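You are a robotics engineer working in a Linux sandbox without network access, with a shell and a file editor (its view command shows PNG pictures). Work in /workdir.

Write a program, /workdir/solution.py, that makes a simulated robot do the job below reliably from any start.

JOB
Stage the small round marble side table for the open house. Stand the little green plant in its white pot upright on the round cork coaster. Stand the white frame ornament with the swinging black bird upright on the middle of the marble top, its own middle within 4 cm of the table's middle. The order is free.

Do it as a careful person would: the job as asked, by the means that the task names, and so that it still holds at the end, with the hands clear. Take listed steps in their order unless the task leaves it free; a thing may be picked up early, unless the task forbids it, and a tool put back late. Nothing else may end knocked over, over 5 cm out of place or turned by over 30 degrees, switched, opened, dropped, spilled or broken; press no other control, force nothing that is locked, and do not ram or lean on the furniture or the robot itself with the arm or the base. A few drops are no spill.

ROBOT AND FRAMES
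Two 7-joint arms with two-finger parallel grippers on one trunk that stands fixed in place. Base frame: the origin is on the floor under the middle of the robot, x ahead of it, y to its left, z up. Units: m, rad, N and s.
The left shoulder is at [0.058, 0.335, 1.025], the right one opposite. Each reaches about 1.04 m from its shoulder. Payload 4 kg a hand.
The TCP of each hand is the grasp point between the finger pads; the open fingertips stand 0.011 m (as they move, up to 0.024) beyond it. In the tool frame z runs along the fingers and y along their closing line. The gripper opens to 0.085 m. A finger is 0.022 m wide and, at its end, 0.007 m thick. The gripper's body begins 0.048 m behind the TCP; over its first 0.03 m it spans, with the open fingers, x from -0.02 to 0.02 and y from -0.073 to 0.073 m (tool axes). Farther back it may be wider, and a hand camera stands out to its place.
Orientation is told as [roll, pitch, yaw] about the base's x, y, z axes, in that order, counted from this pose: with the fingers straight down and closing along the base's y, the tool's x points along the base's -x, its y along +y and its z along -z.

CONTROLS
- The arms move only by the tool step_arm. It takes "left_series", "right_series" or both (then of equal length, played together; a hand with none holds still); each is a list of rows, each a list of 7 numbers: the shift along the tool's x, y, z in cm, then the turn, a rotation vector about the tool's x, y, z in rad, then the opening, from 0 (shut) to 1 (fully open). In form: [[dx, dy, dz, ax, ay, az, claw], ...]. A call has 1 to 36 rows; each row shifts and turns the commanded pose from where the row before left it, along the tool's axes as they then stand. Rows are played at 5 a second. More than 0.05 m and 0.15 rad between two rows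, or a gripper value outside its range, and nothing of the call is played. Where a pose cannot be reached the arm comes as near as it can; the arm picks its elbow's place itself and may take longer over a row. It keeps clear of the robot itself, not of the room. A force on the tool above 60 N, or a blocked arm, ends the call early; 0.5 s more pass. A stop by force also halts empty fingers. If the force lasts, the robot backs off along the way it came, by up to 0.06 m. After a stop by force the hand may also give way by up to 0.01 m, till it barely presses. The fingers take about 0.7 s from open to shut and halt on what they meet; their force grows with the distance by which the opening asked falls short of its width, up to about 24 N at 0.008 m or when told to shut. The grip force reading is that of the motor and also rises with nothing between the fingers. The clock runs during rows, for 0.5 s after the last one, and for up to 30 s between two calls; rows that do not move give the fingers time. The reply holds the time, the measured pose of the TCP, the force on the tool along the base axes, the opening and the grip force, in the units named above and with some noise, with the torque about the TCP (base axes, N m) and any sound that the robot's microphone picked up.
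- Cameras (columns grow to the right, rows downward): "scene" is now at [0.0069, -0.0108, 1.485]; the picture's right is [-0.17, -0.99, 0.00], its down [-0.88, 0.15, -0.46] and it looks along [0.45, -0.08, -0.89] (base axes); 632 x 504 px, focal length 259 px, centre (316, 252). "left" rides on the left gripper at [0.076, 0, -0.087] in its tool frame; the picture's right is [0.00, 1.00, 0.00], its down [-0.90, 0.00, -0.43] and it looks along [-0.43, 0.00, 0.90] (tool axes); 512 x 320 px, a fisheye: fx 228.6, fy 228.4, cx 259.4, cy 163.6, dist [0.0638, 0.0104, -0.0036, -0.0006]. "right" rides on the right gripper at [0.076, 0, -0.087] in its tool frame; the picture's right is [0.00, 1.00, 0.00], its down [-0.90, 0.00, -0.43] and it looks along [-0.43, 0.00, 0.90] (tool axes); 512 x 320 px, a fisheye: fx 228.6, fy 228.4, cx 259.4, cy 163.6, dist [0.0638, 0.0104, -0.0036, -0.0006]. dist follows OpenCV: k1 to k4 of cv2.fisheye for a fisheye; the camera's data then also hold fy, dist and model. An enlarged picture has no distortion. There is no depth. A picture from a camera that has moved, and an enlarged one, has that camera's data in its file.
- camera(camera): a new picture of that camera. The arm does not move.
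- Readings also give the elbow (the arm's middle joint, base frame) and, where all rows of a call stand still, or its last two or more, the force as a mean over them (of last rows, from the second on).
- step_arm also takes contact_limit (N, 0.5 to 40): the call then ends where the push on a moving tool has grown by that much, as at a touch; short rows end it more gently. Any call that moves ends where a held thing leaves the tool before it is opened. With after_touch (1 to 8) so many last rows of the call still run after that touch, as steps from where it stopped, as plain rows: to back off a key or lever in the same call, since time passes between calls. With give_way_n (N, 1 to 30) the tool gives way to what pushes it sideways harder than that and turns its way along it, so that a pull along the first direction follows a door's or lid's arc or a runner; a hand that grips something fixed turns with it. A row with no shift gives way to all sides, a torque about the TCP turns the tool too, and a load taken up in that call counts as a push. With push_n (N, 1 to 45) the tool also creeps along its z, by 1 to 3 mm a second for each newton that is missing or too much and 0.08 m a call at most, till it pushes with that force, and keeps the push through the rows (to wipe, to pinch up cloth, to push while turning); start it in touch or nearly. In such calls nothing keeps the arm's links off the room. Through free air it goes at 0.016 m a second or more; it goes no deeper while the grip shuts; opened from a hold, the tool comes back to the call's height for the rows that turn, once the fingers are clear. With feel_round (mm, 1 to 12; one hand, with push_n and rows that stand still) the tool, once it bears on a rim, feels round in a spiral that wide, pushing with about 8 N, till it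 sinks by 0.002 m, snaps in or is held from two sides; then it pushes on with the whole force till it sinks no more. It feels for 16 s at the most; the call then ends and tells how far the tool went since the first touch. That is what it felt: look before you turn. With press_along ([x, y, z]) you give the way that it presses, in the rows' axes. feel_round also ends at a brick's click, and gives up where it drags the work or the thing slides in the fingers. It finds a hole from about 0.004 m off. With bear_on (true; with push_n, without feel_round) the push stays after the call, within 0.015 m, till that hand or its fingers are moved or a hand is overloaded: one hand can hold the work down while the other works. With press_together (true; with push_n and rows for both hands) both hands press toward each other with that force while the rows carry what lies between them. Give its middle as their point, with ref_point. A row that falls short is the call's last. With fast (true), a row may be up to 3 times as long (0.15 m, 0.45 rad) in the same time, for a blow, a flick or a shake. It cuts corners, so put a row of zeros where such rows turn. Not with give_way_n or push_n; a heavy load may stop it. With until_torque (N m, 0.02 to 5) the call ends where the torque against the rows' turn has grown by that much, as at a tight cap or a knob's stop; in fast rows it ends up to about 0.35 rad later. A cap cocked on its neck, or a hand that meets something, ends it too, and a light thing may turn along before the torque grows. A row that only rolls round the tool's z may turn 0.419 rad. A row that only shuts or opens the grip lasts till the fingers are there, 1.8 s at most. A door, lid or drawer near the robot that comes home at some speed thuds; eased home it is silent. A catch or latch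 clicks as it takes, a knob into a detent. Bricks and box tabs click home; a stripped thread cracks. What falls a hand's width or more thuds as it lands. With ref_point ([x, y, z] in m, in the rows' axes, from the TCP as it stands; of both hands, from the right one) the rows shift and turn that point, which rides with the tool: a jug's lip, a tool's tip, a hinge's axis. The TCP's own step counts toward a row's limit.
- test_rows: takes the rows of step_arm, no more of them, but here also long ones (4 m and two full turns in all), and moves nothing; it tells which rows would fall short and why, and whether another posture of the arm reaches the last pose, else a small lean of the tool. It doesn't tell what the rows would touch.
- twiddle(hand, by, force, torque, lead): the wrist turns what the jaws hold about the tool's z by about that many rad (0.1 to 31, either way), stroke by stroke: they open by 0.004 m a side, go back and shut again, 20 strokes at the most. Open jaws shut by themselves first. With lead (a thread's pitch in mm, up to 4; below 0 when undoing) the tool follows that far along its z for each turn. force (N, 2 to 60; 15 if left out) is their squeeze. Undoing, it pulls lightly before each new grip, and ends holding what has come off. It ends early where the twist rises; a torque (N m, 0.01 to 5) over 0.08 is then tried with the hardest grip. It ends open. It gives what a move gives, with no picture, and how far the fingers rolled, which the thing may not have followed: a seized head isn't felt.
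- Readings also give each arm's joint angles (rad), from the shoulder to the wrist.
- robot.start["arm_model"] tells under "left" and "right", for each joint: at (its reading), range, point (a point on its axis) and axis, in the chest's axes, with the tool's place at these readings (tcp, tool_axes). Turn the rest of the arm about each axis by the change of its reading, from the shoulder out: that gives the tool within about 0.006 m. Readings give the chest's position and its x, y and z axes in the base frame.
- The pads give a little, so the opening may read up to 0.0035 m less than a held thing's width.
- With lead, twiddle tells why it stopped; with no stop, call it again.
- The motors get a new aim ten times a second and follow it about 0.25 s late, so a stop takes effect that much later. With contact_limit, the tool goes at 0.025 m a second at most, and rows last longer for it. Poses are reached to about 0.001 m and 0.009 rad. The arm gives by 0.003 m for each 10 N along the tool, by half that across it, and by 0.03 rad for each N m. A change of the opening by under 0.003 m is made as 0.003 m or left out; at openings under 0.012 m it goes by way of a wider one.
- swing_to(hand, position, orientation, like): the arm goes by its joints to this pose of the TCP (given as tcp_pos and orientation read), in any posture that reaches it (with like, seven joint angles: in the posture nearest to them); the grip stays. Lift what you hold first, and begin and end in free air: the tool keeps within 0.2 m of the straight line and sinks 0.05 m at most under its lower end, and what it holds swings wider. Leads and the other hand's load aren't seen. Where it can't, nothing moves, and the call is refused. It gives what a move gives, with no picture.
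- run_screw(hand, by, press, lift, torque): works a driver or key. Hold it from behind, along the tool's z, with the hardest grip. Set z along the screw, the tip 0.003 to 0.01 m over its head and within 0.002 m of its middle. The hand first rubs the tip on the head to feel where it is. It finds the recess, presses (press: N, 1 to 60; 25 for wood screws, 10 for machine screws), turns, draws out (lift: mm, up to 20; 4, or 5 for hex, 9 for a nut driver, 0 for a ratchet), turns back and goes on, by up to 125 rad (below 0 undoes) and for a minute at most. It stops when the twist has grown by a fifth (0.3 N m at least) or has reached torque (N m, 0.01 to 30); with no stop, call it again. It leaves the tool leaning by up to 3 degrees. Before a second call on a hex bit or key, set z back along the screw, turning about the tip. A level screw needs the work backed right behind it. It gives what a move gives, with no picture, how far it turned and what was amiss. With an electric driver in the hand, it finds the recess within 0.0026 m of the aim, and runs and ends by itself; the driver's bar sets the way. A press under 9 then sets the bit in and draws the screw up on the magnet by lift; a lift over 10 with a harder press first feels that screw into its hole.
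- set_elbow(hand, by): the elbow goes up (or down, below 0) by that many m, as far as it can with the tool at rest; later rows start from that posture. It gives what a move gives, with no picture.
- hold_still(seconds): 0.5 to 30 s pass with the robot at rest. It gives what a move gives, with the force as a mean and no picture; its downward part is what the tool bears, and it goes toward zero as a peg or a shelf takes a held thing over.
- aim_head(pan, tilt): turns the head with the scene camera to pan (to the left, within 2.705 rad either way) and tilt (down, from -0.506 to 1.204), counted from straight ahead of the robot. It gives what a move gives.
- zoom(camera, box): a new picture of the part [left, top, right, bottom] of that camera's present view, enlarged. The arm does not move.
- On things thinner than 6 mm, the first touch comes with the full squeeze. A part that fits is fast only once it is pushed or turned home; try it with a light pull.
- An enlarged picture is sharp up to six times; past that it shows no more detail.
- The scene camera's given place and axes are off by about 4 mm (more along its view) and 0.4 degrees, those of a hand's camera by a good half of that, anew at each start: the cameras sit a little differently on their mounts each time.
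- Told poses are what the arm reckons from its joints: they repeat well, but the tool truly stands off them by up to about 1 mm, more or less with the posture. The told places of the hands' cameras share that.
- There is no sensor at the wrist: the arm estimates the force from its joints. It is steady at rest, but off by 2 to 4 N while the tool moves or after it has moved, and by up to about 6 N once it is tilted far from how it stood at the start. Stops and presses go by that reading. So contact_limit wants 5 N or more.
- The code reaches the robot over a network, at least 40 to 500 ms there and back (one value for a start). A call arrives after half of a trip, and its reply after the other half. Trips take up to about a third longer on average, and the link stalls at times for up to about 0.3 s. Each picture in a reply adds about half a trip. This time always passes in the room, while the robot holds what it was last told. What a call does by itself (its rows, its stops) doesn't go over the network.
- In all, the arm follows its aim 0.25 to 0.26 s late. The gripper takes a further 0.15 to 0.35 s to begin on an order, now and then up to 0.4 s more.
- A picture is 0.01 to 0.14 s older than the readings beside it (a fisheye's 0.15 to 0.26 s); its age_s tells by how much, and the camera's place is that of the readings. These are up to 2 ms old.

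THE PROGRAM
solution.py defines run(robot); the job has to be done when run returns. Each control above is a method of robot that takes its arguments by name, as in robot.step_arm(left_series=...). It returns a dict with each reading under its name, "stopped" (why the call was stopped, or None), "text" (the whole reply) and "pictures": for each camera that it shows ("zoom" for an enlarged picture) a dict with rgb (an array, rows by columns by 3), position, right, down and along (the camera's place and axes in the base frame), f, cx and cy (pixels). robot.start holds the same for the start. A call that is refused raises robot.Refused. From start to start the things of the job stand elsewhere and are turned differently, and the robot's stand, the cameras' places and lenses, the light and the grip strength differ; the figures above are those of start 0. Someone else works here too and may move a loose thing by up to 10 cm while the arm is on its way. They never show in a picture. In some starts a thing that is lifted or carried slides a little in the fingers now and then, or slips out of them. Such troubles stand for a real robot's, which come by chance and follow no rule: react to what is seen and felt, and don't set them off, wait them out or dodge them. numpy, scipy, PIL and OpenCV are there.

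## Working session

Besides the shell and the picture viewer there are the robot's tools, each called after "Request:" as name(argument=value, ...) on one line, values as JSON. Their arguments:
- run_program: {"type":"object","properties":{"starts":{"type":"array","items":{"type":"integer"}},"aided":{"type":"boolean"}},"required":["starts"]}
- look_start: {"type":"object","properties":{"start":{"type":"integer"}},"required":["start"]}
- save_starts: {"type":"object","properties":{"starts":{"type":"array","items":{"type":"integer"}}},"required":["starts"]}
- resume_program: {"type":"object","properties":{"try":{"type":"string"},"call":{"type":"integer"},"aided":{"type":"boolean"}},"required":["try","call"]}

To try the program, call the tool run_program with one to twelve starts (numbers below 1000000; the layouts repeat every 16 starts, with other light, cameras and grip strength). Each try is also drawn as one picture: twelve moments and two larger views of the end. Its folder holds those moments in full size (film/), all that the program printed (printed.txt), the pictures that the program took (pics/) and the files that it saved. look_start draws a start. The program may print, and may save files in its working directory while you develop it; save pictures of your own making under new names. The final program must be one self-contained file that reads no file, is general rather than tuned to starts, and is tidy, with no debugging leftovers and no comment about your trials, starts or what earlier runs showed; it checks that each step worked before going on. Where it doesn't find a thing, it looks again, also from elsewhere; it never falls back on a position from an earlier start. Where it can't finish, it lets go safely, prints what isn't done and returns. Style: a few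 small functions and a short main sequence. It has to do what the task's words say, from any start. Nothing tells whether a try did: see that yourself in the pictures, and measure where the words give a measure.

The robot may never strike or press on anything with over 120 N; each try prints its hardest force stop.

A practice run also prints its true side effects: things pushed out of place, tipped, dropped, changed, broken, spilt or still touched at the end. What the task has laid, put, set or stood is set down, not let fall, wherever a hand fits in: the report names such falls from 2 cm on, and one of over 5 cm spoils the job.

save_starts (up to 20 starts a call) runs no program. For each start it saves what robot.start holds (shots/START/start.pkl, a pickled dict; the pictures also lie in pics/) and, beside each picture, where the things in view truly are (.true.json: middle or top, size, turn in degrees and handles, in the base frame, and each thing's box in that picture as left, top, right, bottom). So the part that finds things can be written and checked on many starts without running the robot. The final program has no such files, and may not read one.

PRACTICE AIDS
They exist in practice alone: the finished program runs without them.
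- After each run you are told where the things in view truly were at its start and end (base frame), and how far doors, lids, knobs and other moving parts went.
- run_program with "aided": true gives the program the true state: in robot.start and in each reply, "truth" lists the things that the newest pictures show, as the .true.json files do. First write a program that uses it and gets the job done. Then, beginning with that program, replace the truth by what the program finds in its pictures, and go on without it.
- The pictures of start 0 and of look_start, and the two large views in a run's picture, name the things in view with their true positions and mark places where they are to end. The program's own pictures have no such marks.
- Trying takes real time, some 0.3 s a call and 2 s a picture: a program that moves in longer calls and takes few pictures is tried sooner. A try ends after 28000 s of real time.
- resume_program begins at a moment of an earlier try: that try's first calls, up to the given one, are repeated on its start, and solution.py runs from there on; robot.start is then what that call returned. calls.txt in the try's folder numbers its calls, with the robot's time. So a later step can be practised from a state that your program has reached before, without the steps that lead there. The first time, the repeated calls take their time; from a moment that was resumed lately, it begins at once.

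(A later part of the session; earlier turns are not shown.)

Request:
run_program(starts=[4800,4801,4802,4803,4804,4805,4806,4807,4808,4809,4810,4811], aided=false)

```text
start 4800: the program ran to its end; ended at 282 s after 177 calls; force stops 0; side effects: none; picture: runs/046_start4800/film.png
truly, at the start (base frame, m): potted succulent middle [0.486, 0.114, 0.605], turned -45.0 degrees; coaster top [0.527, -0.054, 0.536], turned 35.0 degrees; swing ornament middle [0.637, 0.064, 0.659], turned 46.0 degrees; marble side table top [0.569, -0.007, 0.53], turned -45.0 degrees; bird swing middle [0.638, 0.064, 0.634], turned to -1.9 degrees (shut -70.0, open 70.0); coaster middle [0.527, -0.054, 0.533], turned 35.0 degrees
truly, at the end (base frame, m): potted succulent middle [0.526, -0.053, 0.611], turned -41.0 degrees; swing ornament middle [0.587, 0.017, 0.659], turned -36.0 degrees; marble side table top [0.569, -0.007, 0.53], turned -45.0 degrees; bird swing middle [0.589, 0.019, 0.634], turned to -0.4 degrees (shut -70.0, open 70.0); coaster middle [0.526, -0.054, 0.533], turned 35.0 degrees
truly, parts that move: bird swing turns from -70 (shut) to 70 (open) degrees: -1.9 at the start, -3.1 to -0.4 on the way, -0.4 at the end
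Looking again: the hands lost their hold on the pot.
Looking again: the ornament has slid down in the fingers.
Done: the plant stands on the middle of the coaster.
Done: the ornament stands on the middle of the table.

start 4801: the program ran to its end; ended at 274 s after 168 calls; force stops 0; side effects: none; picture: runs/046_start4801/film.png
truly, at the start (base frame, m): potted succulent middle [0.481, 0.133, 0.605], turned -45.0 degrees; coaster top [0.43, -0.048, 0.536], turned -45.0 degrees; swing ornament middle [0.629, -0.092, 0.659], turned -69.0 degrees; marble side table top [0.564, 0.013, 0.53], turned -45.0 degrees; bird swing middle [0.629, -0.092, 0.634], turned to -1.9 degrees (shut -70.0, open 70.0)
truly, at the end (base frame, m): potted succulent middle [0.431, -0.045, 0.611], turned -43.0 degrees; swing ornament middle [0.569, 0.012, 0.659], turned -71.0 degrees; marble side table top [0.564, 0.013, 0.53], turned -45.0 degrees; bird swing middle [0.57, 0.011, 0.634], turned to -1.4 degrees (shut -70.0, open 70.0); coaster middle [0.43, -0.048, 0.533], turned -45.0 degrees
truly, parts that move: bird swing turns from -70 (shut) to 70 (open) degrees: -1.9 at the start, -2.3 to -1.4 on the way, -1.4 at the end
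Looking again: the ornament has slid down in the fingers.
Looking again: the ornament has slid down in the fingers.
Done: the plant stands on the middle of the coaster.
Done: the ornament stands on the middle of the table.

start 4802: the program ran to its end; ended at 154 s after 113 calls; force stops 0; side effects: none; picture: runs/046_start4802/film.png
truly, at the start (base frame, m): potted succulent middle [0.475, 0.116, 0.605], turned 36.0 degrees; coaster top [0.416, -0.049, 0.536], turned -76.0 degrees; swing ornament middle [0.618, -0.075, 0.659], turned -149.0 degrees; marble side table top [0.532, 0.045, 0.53], turned -45.0 degrees; bird swing middle [0.617, -0.074, 0.634], turned to -1.9 degrees (shut -70.0, open 70.0); coaster middle [0.416, -0.049, 0.533], turned -76.0 degrees; marble side table middle [0.532, 0.045, 0.265], turned -45.0 degrees
truly, at the end (base frame, m): potted succulent middle [0.411, -0.05, 0.611], turned 46.0 degrees; swing ornament middle [0.53, 0.043, 0.659], turned 171.0 degrees; marble side table top [0.532, 0.045, 0.53], turned -45.0 degrees; bird swing middle [0.53, 0.042, 0.634], turned to -1.0 degrees (shut -70.0, open 70.0); coaster middle [0.415, -0.049, 0.533], turned -76.0 degrees
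truly, parts that move: bird swing turns from -70 (shut) to 70 (open) degrees: -1.9 at the start, -2.7 to -1 on the way, -1 at the end
Done: the plant stands on the middle of the coaster.
Done: the ornament stands on the middle of the table.

start 4803: the program ran to its end; ended at 249 s after 143 calls; force stops 0; side effects: none; picture: runs/046_start4803/film.png
truly, at the start (base frame, m): potted succulent middle [0.718, 0.231, 0.605], turned 155.0 degrees; coaster top [0.659, 0.061, 0.536], turned -45.0 degrees; swing ornament middle [0.878, 0.138, 0.659], turned 36.0 degrees; marble side table top [0.754, 0.172, 0.53], turned -45.0 degrees; coaster middle [0.659, 0.061, 0.533], turned -45.0 degrees
truly, at the end (base frame, m): potted succulent middle [0.659, 0.056, 0.611], turned 157.0 degrees; swing ornament middle [0.766, 0.172, 0.659], turned 1.0 degrees; marble side table top [0.754, 0.172, 0.53], turned -45.0 degrees; bird swing middle [0.766, 0.171, 0.634], turned to -1.7 degrees (shut -70.0, open 70.0); coaster middle [0.659, 0.061, 0.533], turned -45.0 degrees
truly, parts that move: bird swing turns from -70 (shut) to 70 (open) degrees: -1.9 at the start, -2 to -0.5 on the way, -1.7 at the end
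Looking again: the hands lost their hold on the pot.
Done: the plant stands on the middle of the coaster.
Done: the ornament stands on the middle of the table.

start 4804: the program ran to its end; ended at 180 s after 116 calls; force stops 0; side effects: none; picture: runs/046_start4804/film.png
truly, at the start (base frame, m): potted succulent middle [0.737, 0.05, 0.605], turned 48.0 degrees; coaster top [0.636, -0.075, 0.536], turned -32.0 degrees; swing ornament middle [0.805, -0.081, 0.659], turned -143.0 degrees; marble side table top [0.681, -0.033, 0.53], turned -45.0 degrees; coaster middle [0.636, -0.075, 0.533], turned -32.0 degrees; bird swing middle [0.804, -0.081, 0.634], turned to -1.9 degrees (shut -70.0, open 70.0); marble side table middle [0.681, -0.033, 0.265], turned -45.0 degrees
truly, at the end (base frame, m): potted succulent middle [0.634, -0.072, 0.611], turned 53.0 degrees; swing ornament middle [0.704, -0.011, 0.659], turned -53.0 degrees; marble side table top [0.681, -0.033, 0.53], turned -45.0 degrees; bird swing middle [0.704, -0.012, 0.634], turned to -1.7 degrees (shut -70.0, open 70.0); coaster middle [0.635, -0.076, 0.533], turned -32.0 degrees
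truly, parts that move: bird swing turns from -70 (shut) to 70 (open) degrees: -1.9 at the start, -2.5 to -1.7 on the way, -1.7 at the end
Done: the plant stands on the middle of the coaster.
Done: the ornament stands on the middle of the table.

start 4805: the program ran to its end; ended at 177 s after 113 calls; force stops 0; side effects: none; picture: runs/046_start4805/film.png
truly, at the start (base frame, m): potted succulent middle [0.665, 0.242, 0.605], turned 128.0 degrees; coaster top [0.567, 0.102, 0.536], turned 68.0 degrees; swing ornament middle [0.782, 0.143, 0.659], turned 41.0 degrees; marble side table top [0.654, 0.142, 0.53], turned -45.0 degrees; coaster middle [0.567, 0.102, 0.533], turned 68.0 degrees; bird swing middle [0.783, 0.142, 0.634], turned to -1.9 degrees (shut -70.0, open 70.0)
truly, at the end (base frame, m): potted succulent middle [0.561, 0.1, 0.611], turned 120.0 degrees; swing ornament middle [0.67, 0.155, 0.659], turned 111.0 degrees; marble side table top [0.654, 0.142, 0.53], turned -45.0 degrees; bird swing middle [0.671, 0.156, 0.634], turned to -1.8 degrees (shut -70.0, open 70.0); coaster middle [0.566, 0.102, 0.533], turned 68.0 degrees
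truly, parts that move: bird swing turns from -70 (shut) to 70 (open) degrees: -1.9 at the start, -1.9 to -0.1 on the way, -1.8 at the end
Done: the plant stands on the middle of the coaster.
Done: the ornament stands on the middle of the table.

start 4806: the program ran to its end; ended at 199 s after 132 calls; force stops 0; side effects: none; picture: runs/046_start4806/film.png
truly, at the start (base frame, m): potted succulent middle [0.645, 0.265, 0.605], turned -144.0 degrees; coaster top [0.636, 0.031, 0.536], turned 121.0 degrees; swing ornament middle [0.802, 0.157, 0.659], turned 147.0 degrees; marble side table top [0.678, 0.166, 0.53], turned -45.0 degrees; bird swing middle [0.802, 0.158, 0.634], turned to -1.9 degrees (shut -70.0, open 70.0); coaster middle [0.636, 0.031, 0.533], turned 121.0 degrees; marble side table middle [0.678, 0.166, 0.265], turned -45.0 degrees
truly, at the end (base frame, m): potted succulent middle [0.635, 0.022, 0.611], turned -175.0 degrees; swing ornament middle [0.679, 0.169, 0.659], turned 147.0 degrees; marble side table top [0.678, 0.166, 0.53], turned -45.0 degrees; bird swing middle [0.68, 0.171, 0.634], turned to -2.2 degrees (shut -70.0, open 70.0); coaster middle [0.635, 0.031, 0.533], turned 121.0 degrees
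truly, parts that move: bird swing turns from -70 (shut) to 70 (open) degrees: -1.9 at the start, -2.2 to -0.2 on the way, -2.2 at the end
Looking again: the things have been moved.
Done: the plant stands on the middle of the coaster.
Done: the ornament stands on the middle of the table.

start 4807: the program ran to its end; ended at 157 s after 113 calls; force stops 0; side effects: none; picture: runs/046_start4807/film.png
truly, at the start (base frame, m): potted succulent middle [0.597, 0.111, 0.605], turned -16.0 degrees; coaster top [0.523, -0.072, 0.536], turned -17.0 degrees; swing ornament middle [0.728, -0.014, 0.659], turned -127.0 degrees; marble side table top [0.605, 0.043, 0.53], turned -45.0 degrees; bird swing middle [0.727, -0.014, 0.634], turned to -1.9 degrees (shut -70.0, open 70.0); coaster middle [0.523, -0.072, 0.533], turned -17.0 degrees
truly, at the end (base frame, m): potted succulent middle [0.523, -0.07, 0.611], turned -20.0 degrees; swing ornament middle [0.606, 0.045, 0.659], turned -72.0 degrees; marble side table top [0.605, 0.043, 0.53], turned -45.0 degrees; bird swing middle [0.606, 0.044, 0.634], turned to -1.6 degrees (shut -70.0, open 70.0); coaster middle [0.523, -0.072, 0.533], turned -17.0 degrees
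truly, parts that move: bird swing turns from -70 (shut) to 70 (open) degrees: -1.9 at the start, -2.4 to -1.5 on the way, -1.6 at the end
Done: the plant stands on the middle of the coaster.
Done: the ornament stands on the middle of the table.

start 4808: the program ran to its end; ended at 163 s after 115 calls; force stops 0; side effects: none; picture: runs/046_start4808/film.png
truly, at the start (base frame, m): potted succulent middle [0.447, 0.111, 0.605], turned -45.0 degrees; coaster top [0.494, -0.119, 0.536], turned 122.0 degrees; swing ornament middle [0.624, 0.005, 0.659], turned 54.0 degrees; marble side table top [0.53, -0.009, 0.53], turned -45.0 degrees; bird swing middle [0.625, 0.005, 0.634], turned to -1.9 degrees (shut -70.0, open 70.0); coaster middle [0.494, -0.119, 0.533], turned 122.0 degrees
truly, at the end (base frame, m): potted succulent middle [0.495, -0.114, 0.611], turned -56.0 degrees; swing ornament middle [0.534, -0.006, 0.659], turned 0.0 degrees; marble side table top [0.53, -0.009, 0.53], turned -45.0 degrees; bird swing middle [0.535, -0.006, 0.634], turned to -1.6 degrees (shut -70.0, open 70.0); coaster middle [0.494, -0.12, 0.533], turned 122.0 degrees
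truly, parts that move: bird swing turns from -70 (shut) to 70 (open) degrees: -1.9 at the start, -1.9 to -0.7 on the way, -1.6 at the end
Looking again: the ornament has slid down in the fingers.
Done: the plant stands on the middle of the coaster.
Done: the ornament stands on the middle of the table.

start 4809: the program ran to its end; ended at 267 s after 147 calls; force stops 0; side effects: none; picture: runs/046_start4809/film.png
truly, at the start (base frame, m): potted succulent middle [0.501, 0.158, 0.605], turned 44.0 degrees; coaster top [0.479, -0.049, 0.536], turned 42.0 degrees; swing ornament middle [0.622, 0.082, 0.659], turned 64.0 degrees; marble side table top [0.579, 0.069, 0.53], turned -45.0 degrees; coaster middle [0.479, -0.049, 0.533], turned 42.0 degrees; bird swing middle [0.623, 0.082, 0.634], turned to -1.9 degrees (shut -70.0, open 70.0)
truly, at the end (base frame, m): potted succulent middle [0.471, -0.048, 0.611], turned 33.0 degrees; swing ornament middle [0.578, 0.074, 0.659], turned 93.0 degrees; marble side table top [0.579, 0.069, 0.53], turned -45.0 degrees; bird swing middle [0.577, 0.074, 0.634], turned to -1.5 degrees (shut -70.0, open 70.0); coaster middle [0.478, -0.049, 0.533], turned 42.0 degrees
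truly, parts that move: bird swing turns from -70 (shut) to 70 (open) degrees: -1.9 at the start, -1.9 to -0.3 on the way, -1.5 at the end
Looking again: the things have been moved.
Looking again: the ornament has slid down in the fingers.
Done: the plant stands on the middle of the coaster.
Done: the ornament stands on the middle of the table.

start 4810: the program ran to its end; ended at 211 s after 112 calls; force stops 0; side effects: none; picture: runs/046_start4810/film.png
truly, at the start (base frame, m): potted succulent middle [0.463, 0.038, 0.605], turned -45.0 degrees; coaster top [0.441, -0.168, 0.536], turned -167.0 degrees; swing ornament middle [0.609, -0.088, 0.659], turned -34.0 degrees; marble side table top [0.546, -0.083, 0.53], turned -45.0 degrees; bird swing middle [0.609, -0.089, 0.634], turned to -1.9 degrees (shut -70.0, open 70.0); coaster middle [0.441, -0.168, 0.533], turned -167.0 degrees; marble side table middle [0.546, -0.083, 0.265], turned -45.0 degrees
truly, at the end (base frame, m): potted succulent middle [0.445, -0.166, 0.611], turned -46.0 degrees; swing ornament middle [0.544, -0.081, 0.659], turned -35.0 degrees; marble side table top [0.546, -0.083, 0.53], turned -45.0 degrees; bird swing middle [0.544, -0.082, 0.634], turned to -1.8 degrees (shut -70.0, open 70.0); coaster middle [0.44, -0.169, 0.533], turned -167.0 degrees
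truly, parts that move: bird swing turns from -70 (shut) to 70 (open) degrees: -1.9 at the start, -2.1 to -1.7 on the way, -1.8 at the end
Done: the plant stands on the middle of the coaster.
Done: the ornament stands on the middle of the table.

start 4811: the program ran to its end; ended at 167 s after 109 calls; force stops 0; side effects: none; picture: runs/046_start4811/film.png
truly, at the start (base frame, m): potted succulent middle [0.562, 0.203, 0.605], turned 73.0 degrees; coaster top [0.479, 0.045, 0.536], turned -45.0 degrees; swing ornament middle [0.653, 0.02, 0.659], turned -138.0 degrees; marble side table top [0.613, 0.106, 0.53], turned -45.0 degrees; bird swing middle [0.652, 0.02, 0.634], turned to -1.9 degrees (shut -70.0, open 70.0); coaster middle [0.479, 0.045, 0.533], turned -45.0 degrees
truly, at the end (base frame, m): potted succulent middle [0.475, 0.038, 0.611], turned 70.0 degrees; swing ornament middle [0.616, 0.112, 0.659], turned -106.0 degrees; marble side table top [0.613, 0.106, 0.53], turned -45.0 degrees; bird swing middle [0.617, 0.112, 0.634], turned to -1.4 degrees (shut -70.0, open 70.0); coaster middle [0.479, 0.044, 0.533], turned -45.0 degrees
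truly, parts that move: bird swing turns from -70 (shut) to 70 (open) degrees: -1.9 at the start, -3 to -1.4 on the way, -1.4 at the end
Done: the plant stands on the middle of the coaster.
Done: the ornament stands on the middle of the table.
```

Request:
run_program(starts=[4812,4813,4814,4815,7200,7204,7208,7210,7212,7213,7214,7215], aided=false)

```text
start 4812: the program ran to its end; ended at 381 s after 252 calls; force stops 0; side effects: none; picture: runs/047_start4812/film.png
truly, at the start (base frame, m): potted succulent middle [0.459, 0.104, 0.605], turned -45.0 degrees; coaster top [0.483, -0.159, 0.536], turned -166.0 degrees; swing ornament middle [0.63, 0.024, 0.659], turned 34.0 degrees; marble side table top [0.542, -0.016, 0.53], turned -45.0 degrees; bird swing middle [0.631, 0.023, 0.634], turned to -1.9 degrees (shut -70.0, open 70.0); coaster middle [0.483, -0.159, 0.533], turned -166.0 degrees; marble side table middle [0.542, -0.016, 0.265], turned -45.0 degrees
truly, at the end (base frame, m): potted succulent middle [0.492, -0.161, 0.611], turned -77.0 degrees; swing ornament middle [0.545, -0.018, 0.659], turned 25.0 degrees; marble side table top [0.542, -0.016, 0.53], turned -45.0 degrees; bird swing middle [0.546, -0.017, 0.634], turned to -1.3 degrees (shut -70.0, open 70.0); coaster middle [0.485, -0.158, 0.533], turned -166.0 degrees
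truly, parts that move: bird swing turns from -70 (shut) to 70 (open) degrees: -1.9 at the start, -1.9 to -1.1 on the way, -1.3 at the end
Looking again: the hands lost their hold on the pot.
Looking again: the hands lost their hold on the pot.
Looking again: the hands lost their hold on the pot.
Looking again: the hands lost their hold on the pot.
Done: the plant stands on the middle of the coaster.
Done: the ornament stands on the middle of the table.

start 4813: the program ran to its end; ended at 149 s after 108 calls; force stops 0; side effects: none; picture: runs/047_start4813/film.png
truly, at the start (base frame, m): potted succulent middle [0.704, 0.062, 0.605], turned -172.0 degrees; coaster top [0.619, -0.095, 0.536], turned -45.0 degrees; swing ornament middle [0.767, -0.116, 0.659], turned -137.0 degrees; marble side table top [0.753, -0.034, 0.53], turned -45.0 degrees; bird swing middle [0.766, -0.115, 0.634], turned to -1.9 degrees (shut -70.0, open 70.0); coaster middle [0.619, -0.095, 0.533], turned -45.0 degrees
truly, at the end (base frame, m): potted succulent middle [0.617, -0.103, 0.611], turned -169.0 degrees; swing ornament middle [0.754, -0.035, 0.659], turned -103.0 degrees; marble side table top [0.753, -0.034, 0.53], turned -45.0 degrees; bird swing middle [0.754, -0.035, 0.634], turned to -1.6 degrees (shut -70.0, open 70.0); coaster middle [0.619, -0.095, 0.533], turned -45.0 degrees
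truly, parts that move: bird swing turns from -70 (shut) to 70 (open) degrees: -1.9 at the start, -1.9 to -1.5 on the way, -1.6 at the end
Done: the plant stands on the middle of the coaster.
Done: the ornament stands on the middle of the table.

start 4814: the program ran to its end; ended at 198 s after 143 calls; force stops 0; side effects: none; picture: runs/047_start4814/film.png
truly, at the start (base frame, m): potted succulent middle [0.534, 0.093, 0.605], turned 42.0 degrees; coaster top [0.425, -0.118, 0.536], turned -43.0 degrees; swing ornament middle [0.632, -0.078, 0.659], turned 48.0 degrees; marble side table top [0.495, 0.026, 0.53], turned -45.0 degrees; bird swing middle [0.633, -0.078, 0.634], turned to -1.9 degrees (shut -70.0, open 70.0); coaster middle [0.425, -0.118, 0.533], turned -43.0 degrees; marble side table middle [0.495, 0.026, 0.265], turned -45.0 degrees
truly, at the end (base frame, m): potted succulent middle [0.431, -0.118, 0.611], turned 23.0 degrees; swing ornament middle [0.499, 0.026, 0.659], turned 25.0 degrees; marble side table top [0.495, 0.026, 0.53], turned -45.0 degrees; bird swing middle [0.5, 0.026, 0.634], turned to -1.8 degrees (shut -70.0, open 70.0); coaster middle [0.425, -0.118, 0.533], turned -43.0 degrees
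truly, parts that move: bird swing turns from -70 (shut) to 70 (open) degrees: -1.9 at the start, -1.9 to -1.2 on the way, -1.8 at the end
Looking again: the things have been moved.
Done: the plant stands on the middle of the coaster.
Done: the ornament stands on the middle of the table.

start 4815: the program ran to its end; ended at 237 s after 144 calls; force stops 0; side effects: none; picture: runs/047_start4815/film.png
truly, at the start (base frame, m): potted succulent middle [0.591, 0.044, 0.605], turned -149.0 degrees; coaster top [0.48, -0.107, 0.536], turned 118.0 degrees; swing ornament middle [0.684, -0.065, 0.659], turned 45.0 degrees; marble side table top [0.585, 0.002, 0.53], turned -45.0 degrees; coaster middle [0.48, -0.107, 0.533], turned 118.0 degrees; bird swing middle [0.685, -0.066, 0.634], turned to -1.9 degrees (shut -70.0, open 70.0); marble side table middle [0.585, 0.002, 0.265], turned -45.0 degrees
truly, at the end (base frame, m): potted succulent middle [0.482, -0.116, 0.611], turned -170.0 degrees; swing ornament middle [0.586, 0.004, 0.659], turned 94.0 degrees; marble side table top [0.585, 0.002, 0.53], turned -45.0 degrees; bird swing middle [0.586, 0.005, 0.634], turned to -1.4 degrees (shut -70.0, open 70.0); coaster middle [0.479, -0.107, 0.533], turned 118.0 degrees
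truly, parts that move: bird swing turns from -70 (shut) to 70 (open) degrees: -1.9 at the start, -1.9 to -0.5 on the way, -1.4 at the end
Done: the plant stands on the middle of the coaster.
Done: the ornament stands on the middle of the table.

start 7200: the program ran to its end; ended at 160 s after 115 calls; force stops 0; side effects: none; picture: runs/047_start7200/film.png
truly, at the start (base frame, m): potted succulent middle [0.486, 0.114, 0.605], turned -45.0 degrees; coaster top [0.527, -0.054, 0.536], turned 35.0 degrees; swing ornament middle [0.637, 0.065, 0.659], turned 46.0 degrees; marble side table top [0.569, -0.006, 0.53], turned -45.0 degrees; coaster middle [0.527, -0.054, 0.533], turned 35.0 degrees; bird swing middle [0.638, 0.064, 0.634], turned to -1.9 degrees (shut -70.0, open 70.0); marble side table middle [0.569, -0.006, 0.265], turned -45.0 degrees
truly, at the end (base frame, m): potted succulent middle [0.526, -0.047, 0.611], turned -37.0 degrees; swing ornament middle [0.586, 0.016, 0.659], turned -38.0 degrees; marble side table top [0.569, -0.006, 0.53], turned -45.0 degrees; bird swing middle [0.586, 0.015, 0.634], turned to -1.6 degrees (shut -70.0, open 70.0); coaster middle [0.526, -0.054, 0.533], turned 35.0 degrees
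truly, parts that move: bird swing turns from -70 (shut) to 70 (open) degrees: -1.9 at the start, -2.1 to -0.8 on the way, -1.6 at the end
Done: the plant stands on the middle of the coaster.
Done: the ornament stands on the middle of the table.

start 7204: the program ran to its end; ended at 535 s after 277 calls; force stops 0; side effects: none; picture: runs/047_start7204/film.png
truly, at the start (base frame, m): potted succulent middle [0.737, 0.05, 0.605], turned 48.0 degrees; coaster top [0.636, -0.075, 0.536], turned -32.0 degrees; swing ornament middle [0.805, -0.081, 0.659], turned -143.0 degrees; marble side table top [0.681, -0.033, 0.53], turned -45.0 degrees; coaster middle [0.636, -0.075, 0.533], turned -32.0 degrees; bird swing middle [0.804, -0.081, 0.634], turned to -1.9 degrees (shut -70.0, open 70.0); marble side table middle [0.681, -0.033, 0.265], turned -45.0 degrees
truly, at the end (base frame, m): potted succulent middle [0.627, -0.075, 0.611], turned 48.0 degrees; swing ornament middle [0.703, -0.012, 0.659], turned -57.0 degrees; bird swing middle [0.703, -0.013, 0.634], turned to -1.6 degrees (shut -70.0, open 70.0); coaster middle [0.628, -0.078, 0.533], turned -36.0 degrees
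truly, parts that move: bird swing turns from -70 (shut) to 70 (open) degrees: -1.9 at the start, -2.4 to -0.7 on the way, -1.6 at the end
Looking again: the ornament is in the plant's way.
Looking again: the hands lost their hold on the pot.
Looking again: the right hand did not reach its place (stopped in row 8 (left hand): the force on the tool changed by as much as was asked; the commanded pose now lies on the row's line, as far along as the tool got).
Looking again: the ornament has slid down in the fingers.
Done: the plant stands on the middle of the coaster.
Done: the ornament stands on the middle of the table.

start 7208: the program ran to its end; ended at 224 s after 131 calls; force stops 0; side effects: none; picture: runs/047_start7208/film.png
truly, at the start (base frame, m): potted succulent middle [0.447, 0.111, 0.605], turned -45.0 degrees; coaster top [0.494, -0.119, 0.536], turned 122.0 degrees; swing ornament middle [0.624, 0.005, 0.659], turned 54.0 degrees; marble side table top [0.53, -0.009, 0.53], turned -45.0 degrees; bird swing middle [0.625, 0.005, 0.634], turned to -1.9 degrees (shut -70.0, open 70.0); coaster middle [0.494, -0.119, 0.533], turned 122.0 degrees; marble side table middle [0.53, -0.009, 0.265], turned -45.0 degrees
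truly, at the end (base frame, m): potted succulent middle [0.5, -0.12, 0.611], turned -54.0 degrees; swing ornament middle [0.538, -0.013, 0.659], turned -6.0 degrees; marble side table top [0.53, -0.009, 0.53], turned -45.0 degrees; bird swing middle [0.538, -0.015, 0.634], turned to -2.2 degrees (shut -70.0, open 70.0); coaster middle [0.494, -0.119, 0.533], turned 122.0 degrees
truly, parts that move: bird swing turns from -70 (shut) to 70 (open) degrees: -1.9 at the start, -2.2 to -0 on the way, -2.2 at the end
Looking again: the things have been moved.
Done: the plant stands on the middle of the coaster.
Done: the ornament stands on the middle of the table.

start 7210: the program ran to its end; ended at 192 s after 111 calls; force stops 0; side effects: none; picture: runs/047_start7210/film.png
truly, at the start (base frame, m): potted succulent middle [0.463, 0.038, 0.605], turned -45.0 degrees; coaster top [0.441, -0.168, 0.536], turned -167.0 degrees; swing ornament middle [0.609, -0.088, 0.659], turned -34.0 degrees; marble side table top [0.546, -0.083, 0.53], turned -45.0 degrees; bird swing middle [0.609, -0.089, 0.634], turned to -1.9 degrees (shut -70.0, open 70.0); coaster middle [0.441, -0.168, 0.533], turned -167.0 degrees; marble side table middle [0.546, -0.083, 0.265], turned -45.0 degrees
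truly, at the end (base frame, m): potted succulent middle [0.443, -0.165, 0.611], turned -47.0 degrees; swing ornament middle [0.551, -0.079, 0.659], turned -35.0 degrees; marble side table top [0.546, -0.083, 0.53], turned -45.0 degrees; bird swing middle [0.552, -0.08, 0.634], turned to -1.5 degrees (shut -70.0, open 70.0); coaster middle [0.44, -0.168, 0.533], turned -167.0 degrees
truly, parts that move: bird swing turns from -70 (shut) to 70 (open) degrees: -1.9 at the start, -2.7 to -1.5 on the way, -1.5 at the end
Done: the plant stands on the middle of the coaster.
Done: the ornament stands on the middle of the table.

start 7212: the program ran to its end; ended at 238 s after 150 calls; force stops 0; side effects: none; picture: runs/047_start7212/film.png
truly, at the start (base frame, m): potted succulent middle [0.459, 0.104, 0.605], turned -45.0 degrees; coaster top [0.483, -0.159, 0.536], turned -166.0 degrees; swing ornament middle [0.63, 0.023, 0.659], turned 34.0 degrees; marble side table top [0.542, -0.016, 0.53], turned -45.0 degrees; bird swing middle [0.631, 0.023, 0.634], turned to -1.9 degrees (shut -70.0, open 70.0); coaster middle [0.483, -0.159, 0.533], turned -166.0 degrees
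truly, at the end (base frame, m): potted succulent middle [0.489, -0.156, 0.611], turned -63.0 degrees; swing ornament middle [0.548, -0.014, 0.659], turned 26.0 degrees; marble side table top [0.542, -0.016, 0.53], turned -45.0 degrees; bird swing middle [0.549, -0.014, 0.634], turned to -1.7 degrees (shut -70.0, open 70.0); coaster middle [0.482, -0.159, 0.533], turned -166.0 degrees
truly, parts that move: bird swing turns from -70 (shut) to 70 (open) degrees: -1.9 at the start, -1.9 to -0.4 on the way, -1.7 at the end
Looking again: the hands lost their hold on the pot.
Done: the plant stands on the middle of the coaster.
Done: the ornament stands on the middle of the table.

start 7213: the program ran to its end; ended at 177 s after 108 calls; force stops 0; side effects: none; picture: runs/047_start7213/film.png
truly, at the start (base frame, m): potted succulent middle [0.704, 0.062, 0.605], turned -172.0 degrees; coaster top [0.619, -0.095, 0.536], turned -45.0 degrees; swing ornament middle [0.767, -0.116, 0.659], turned -137.0 degrees; marble side table top [0.753, -0.034, 0.53], turned -45.0 degrees; bird swing middle [0.766, -0.115, 0.634], turned to -1.9 degrees (shut -70.0, open 70.0); coaster middle [0.619, -0.095, 0.533], turned -45.0 degrees
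truly, at the end (base frame, m): potted succulent middle [0.615, -0.097, 0.611], turned -165.0 degrees; swing ornament middle [0.755, -0.029, 0.659], turned -104.0 degrees; marble side table top [0.753, -0.034, 0.53], turned -45.0 degrees; bird swing middle [0.754, -0.029, 0.634], turned to -1.8 degrees (shut -70.0, open 70.0); coaster middle [0.618, -0.095, 0.533], turned -45.0 degrees
truly, parts that move: bird swing turns from -70 (shut) to 70 (open) degrees: -1.9 at the start, -1.9 to -1.2 on the way, -1.8 at the end
Done: the plant stands on the middle of the coaster.
Done: the ornament stands on the middle of the table.

start 7214: the program ran to its end; ended at 201 s after 140 calls; force stops 0; side effects: none; picture: runs/047_start7214/film.png
truly, at the start (base frame, m): potted succulent middle [0.534, 0.093, 0.605], turned 42.0 degrees; coaster top [0.425, -0.118, 0.536], turned -43.0 degrees; swing ornament middle [0.632, -0.078, 0.659], turned 48.0 degrees; marble side table top [0.495, 0.026, 0.53], turned -45.0 degrees; bird swing middle [0.633, -0.078, 0.634], turned to -1.9 degrees (shut -70.0, open 70.0); coaster middle [0.425, -0.118, 0.533], turned -43.0 degrees; marble side table middle [0.495, 0.026, 0.265], turned -45.0 degrees
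truly, at the end (base frame, m): potted succulent middle [0.424, -0.118, 0.611], turned 64.0 degrees; swing ornament middle [0.496, 0.023, 0.659], turned 24.0 degrees; marble side table top [0.495, 0.026, 0.53], turned -45.0 degrees; bird swing middle [0.497, 0.023, 0.634], turned to -1.8 degrees (shut -70.0, open 70.0); coaster middle [0.424, -0.117, 0.533], turned -43.0 degrees
truly, parts that move: bird swing turns from -70 (shut) to 70 (open) degrees: -1.9 at the start, -1.9 to 0.3 on the way, -1.8 at the end
Looking again: the things have been moved.
Done: the plant stands on the middle of the coaster.
Done: the ornament stands on the middle of the table.

start 7215: the program ran to its end; ended at 265 s after 144 calls; force stops 0; side effects: none; picture: runs/047_start7215/film.png
truly, at the start (base frame, m): potted succulent middle [0.591, 0.044, 0.605], turned -149.0 degrees; coaster top [0.48, -0.107, 0.536], turned 118.0 degrees; swing ornament middle [0.684, -0.065, 0.659], turned 45.0 degrees; marble side table top [0.585, 0.002, 0.53], turned -45.0 degrees; coaster middle [0.48, -0.107, 0.533], turned 118.0 degrees; bird swing middle [0.685, -0.066, 0.634], turned to -1.9 degrees (shut -70.0, open 70.0)
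truly, at the end (base frame, m): potted succulent middle [0.485, -0.11, 0.611], turned -167.0 degrees; swing ornament middle [0.587, 0.001, 0.659], turned 94.0 degrees; marble side table top [0.585, 0.002, 0.53], turned -45.0 degrees; bird swing middle [0.587, 0.001, 0.634], turned to -1.6 degrees (shut -70.0, open 70.0); coaster middle [0.48, -0.106, 0.533], turned 118.0 degrees
truly, parts that move: bird swing turns from -70 (shut) to 70 (open) degrees: -1.9 at the start, -1.9 to -0.1 on the way, -1.6 at the end
Done: the plant stands on the middle of the coaster.
Done: the ornament stands on the middle of the table.
```

View /workdir/runs/047_start7204/film.png

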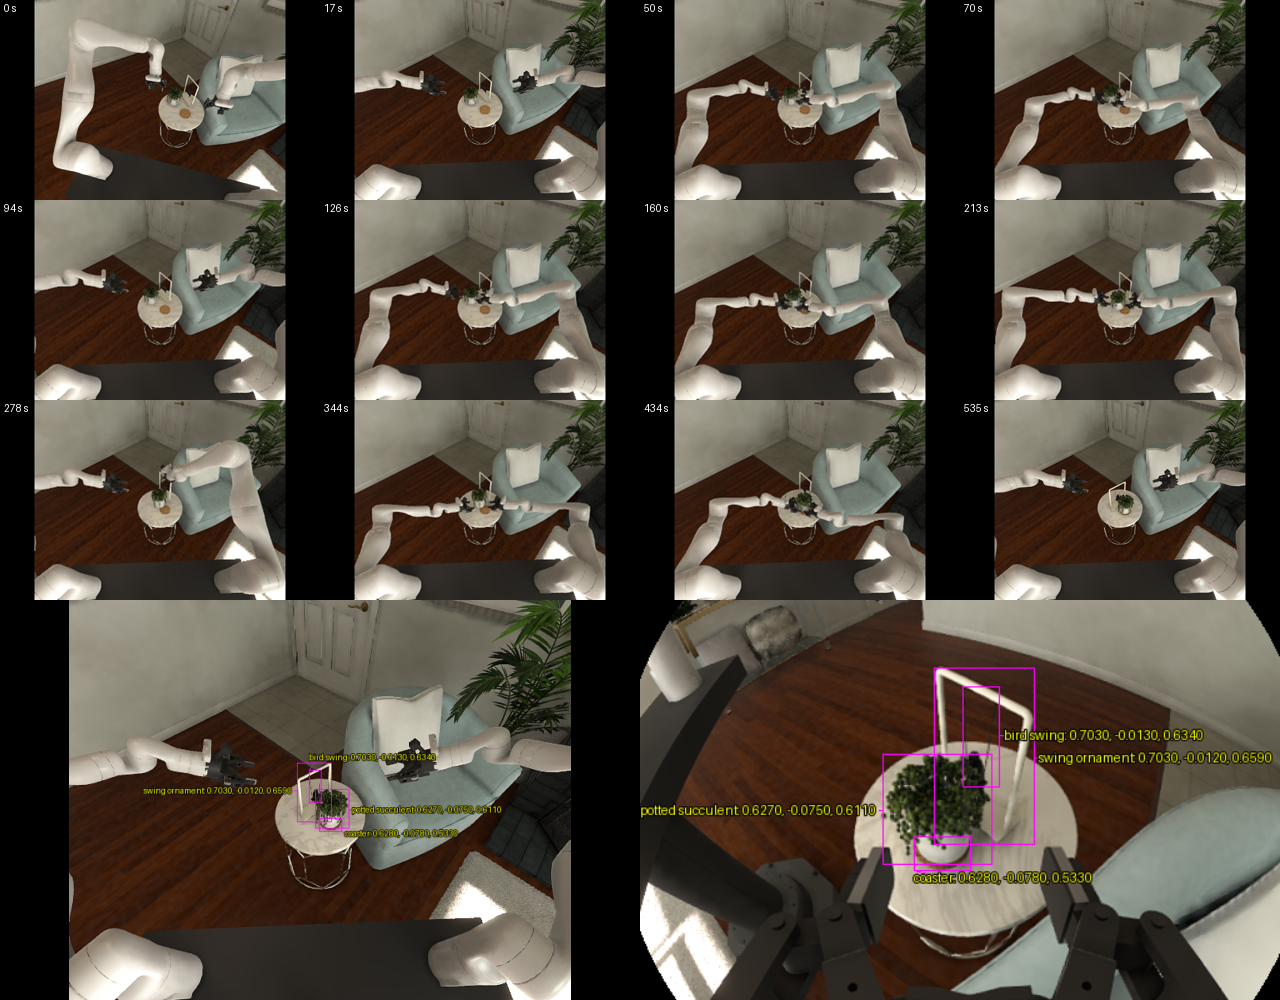

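```bash
cd /workdir; cmp solution.py runs/047_start7215/solution.py && echo same; grep -nE "open\(|pickle|truth|show\(|DEBUG|import os" solution.py; grep -n "#" solution.py | grep -v -- "-----" | cut -c1-140; for m in "lost their hold" "slid down" "did not reach" "been moved"; do echo "$m: $(grep -l "$m" runs/04[67]_*/printed.txt | wc -l)"; done; grep -v "camera" runs/047_start7204/calls.txt | awk '{printf "%s:%s ",$1,substr($4,1,2)}'
```

```text
same
17:# The things, in m.
20:POT_R, CROWN = 0.0445, (0.065, 0.123, 0.137)  # the crown's outline as a cylinder: radius, bottom and top
21:BEADS = np.array([  # on the stiff strands that hang over the pot: angle in degrees, radius and height in mm
32:# The armchair's armrest next to the table, as a sloping rod counted from the marble's middle.
35:# The robot.
42:HAND_BALLS = np.array(  # x, y, z in the tool frame, radius
48:# The holds.
53:SPRING_BACK = 0.005  # the pot comes this far toward the robot as the press is taken off
58:# The looks.
60:LOOKOUTS = ((np.radians(78), 0.33), (np.radians(64), 0.39))  # half the angle between the hands, and their height
62:SEEN_WELL, CLEAR_LEAD = 1.0, 0.35  # summed fits: enough to count, and by how much a new place must beat the old
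64:Cradle = namedtuple("Cradle", "spread left right")  # half the angle between the hands, and their claws
lost their hold: 5
slid down: 5
did not reach: 1
been moved: 5
1:ai 3:st 4:sw 5:st 6:sw 7:st 8:ai 10:zo 13:st 14:zo 17:st 18:zo 21:st 22:zo 25:st 26:zo 29:st 30:zo 33:st 34:zo 37:st 38:st 39:st 40:st 41:zo 44:st 45:st 46:st 47:st 48:st 49:st 50:st 51:st 52:st 53:zo 56:st 57:zo 60:st 61:zo 64:st 65:zo 68:st 69:zo 72:st 73:zo 76:st 77:st 78:st 79:st 80:zo 83:st 84:zo 87:st 88:zo 91:st 92:st 93:st 94:st 95:st 96:st 97:st 98:zo 101:st 102:zo 105:st 106:zo 109:st 110:zo 113:st 114:zo 117:st 118:zo 121:st 122:st 123:st 124:st 125:zo 128:st 129:sw 130:st 131:zo 134:st 135:zo 138:st 139:zo 142:st 143:st 144:st 145:st 146:st 147:st 148:st 149:st 150:sw 151:st 152:zo 155:st 156:zo 159:st 160:zo 163:st 164:zo 167:st 168:zo 171:st 172:zo 175:st 176:st 177:st 178:st 179:st 180:st 181:st 182:st 183:st 184:st 185:zo 188:st 189:zo 192:st 193:zo 196:st 197:zo 200:st 201:zo 204:st 205:zo 208:st 209:st 210:st 211:st 212:zo 215:st 216:zo 219:st 220:zo 223:st 224:zo 227:st 228:st 229:st 230:st 231:st 232:st 233:st 234:zo 237:st 238:sw 239:st 240:zo 243:st 244:zo 247:st 248:zo 251:st 252:st 253:st 254:st 255:zo 258:st 259:st 260:st 261:st 262:st 263:st 264:st 265:st 266:st 267:st 268:st 269:st 270:st 271:st 272:st 273:sw 274:st 275:zo 
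```

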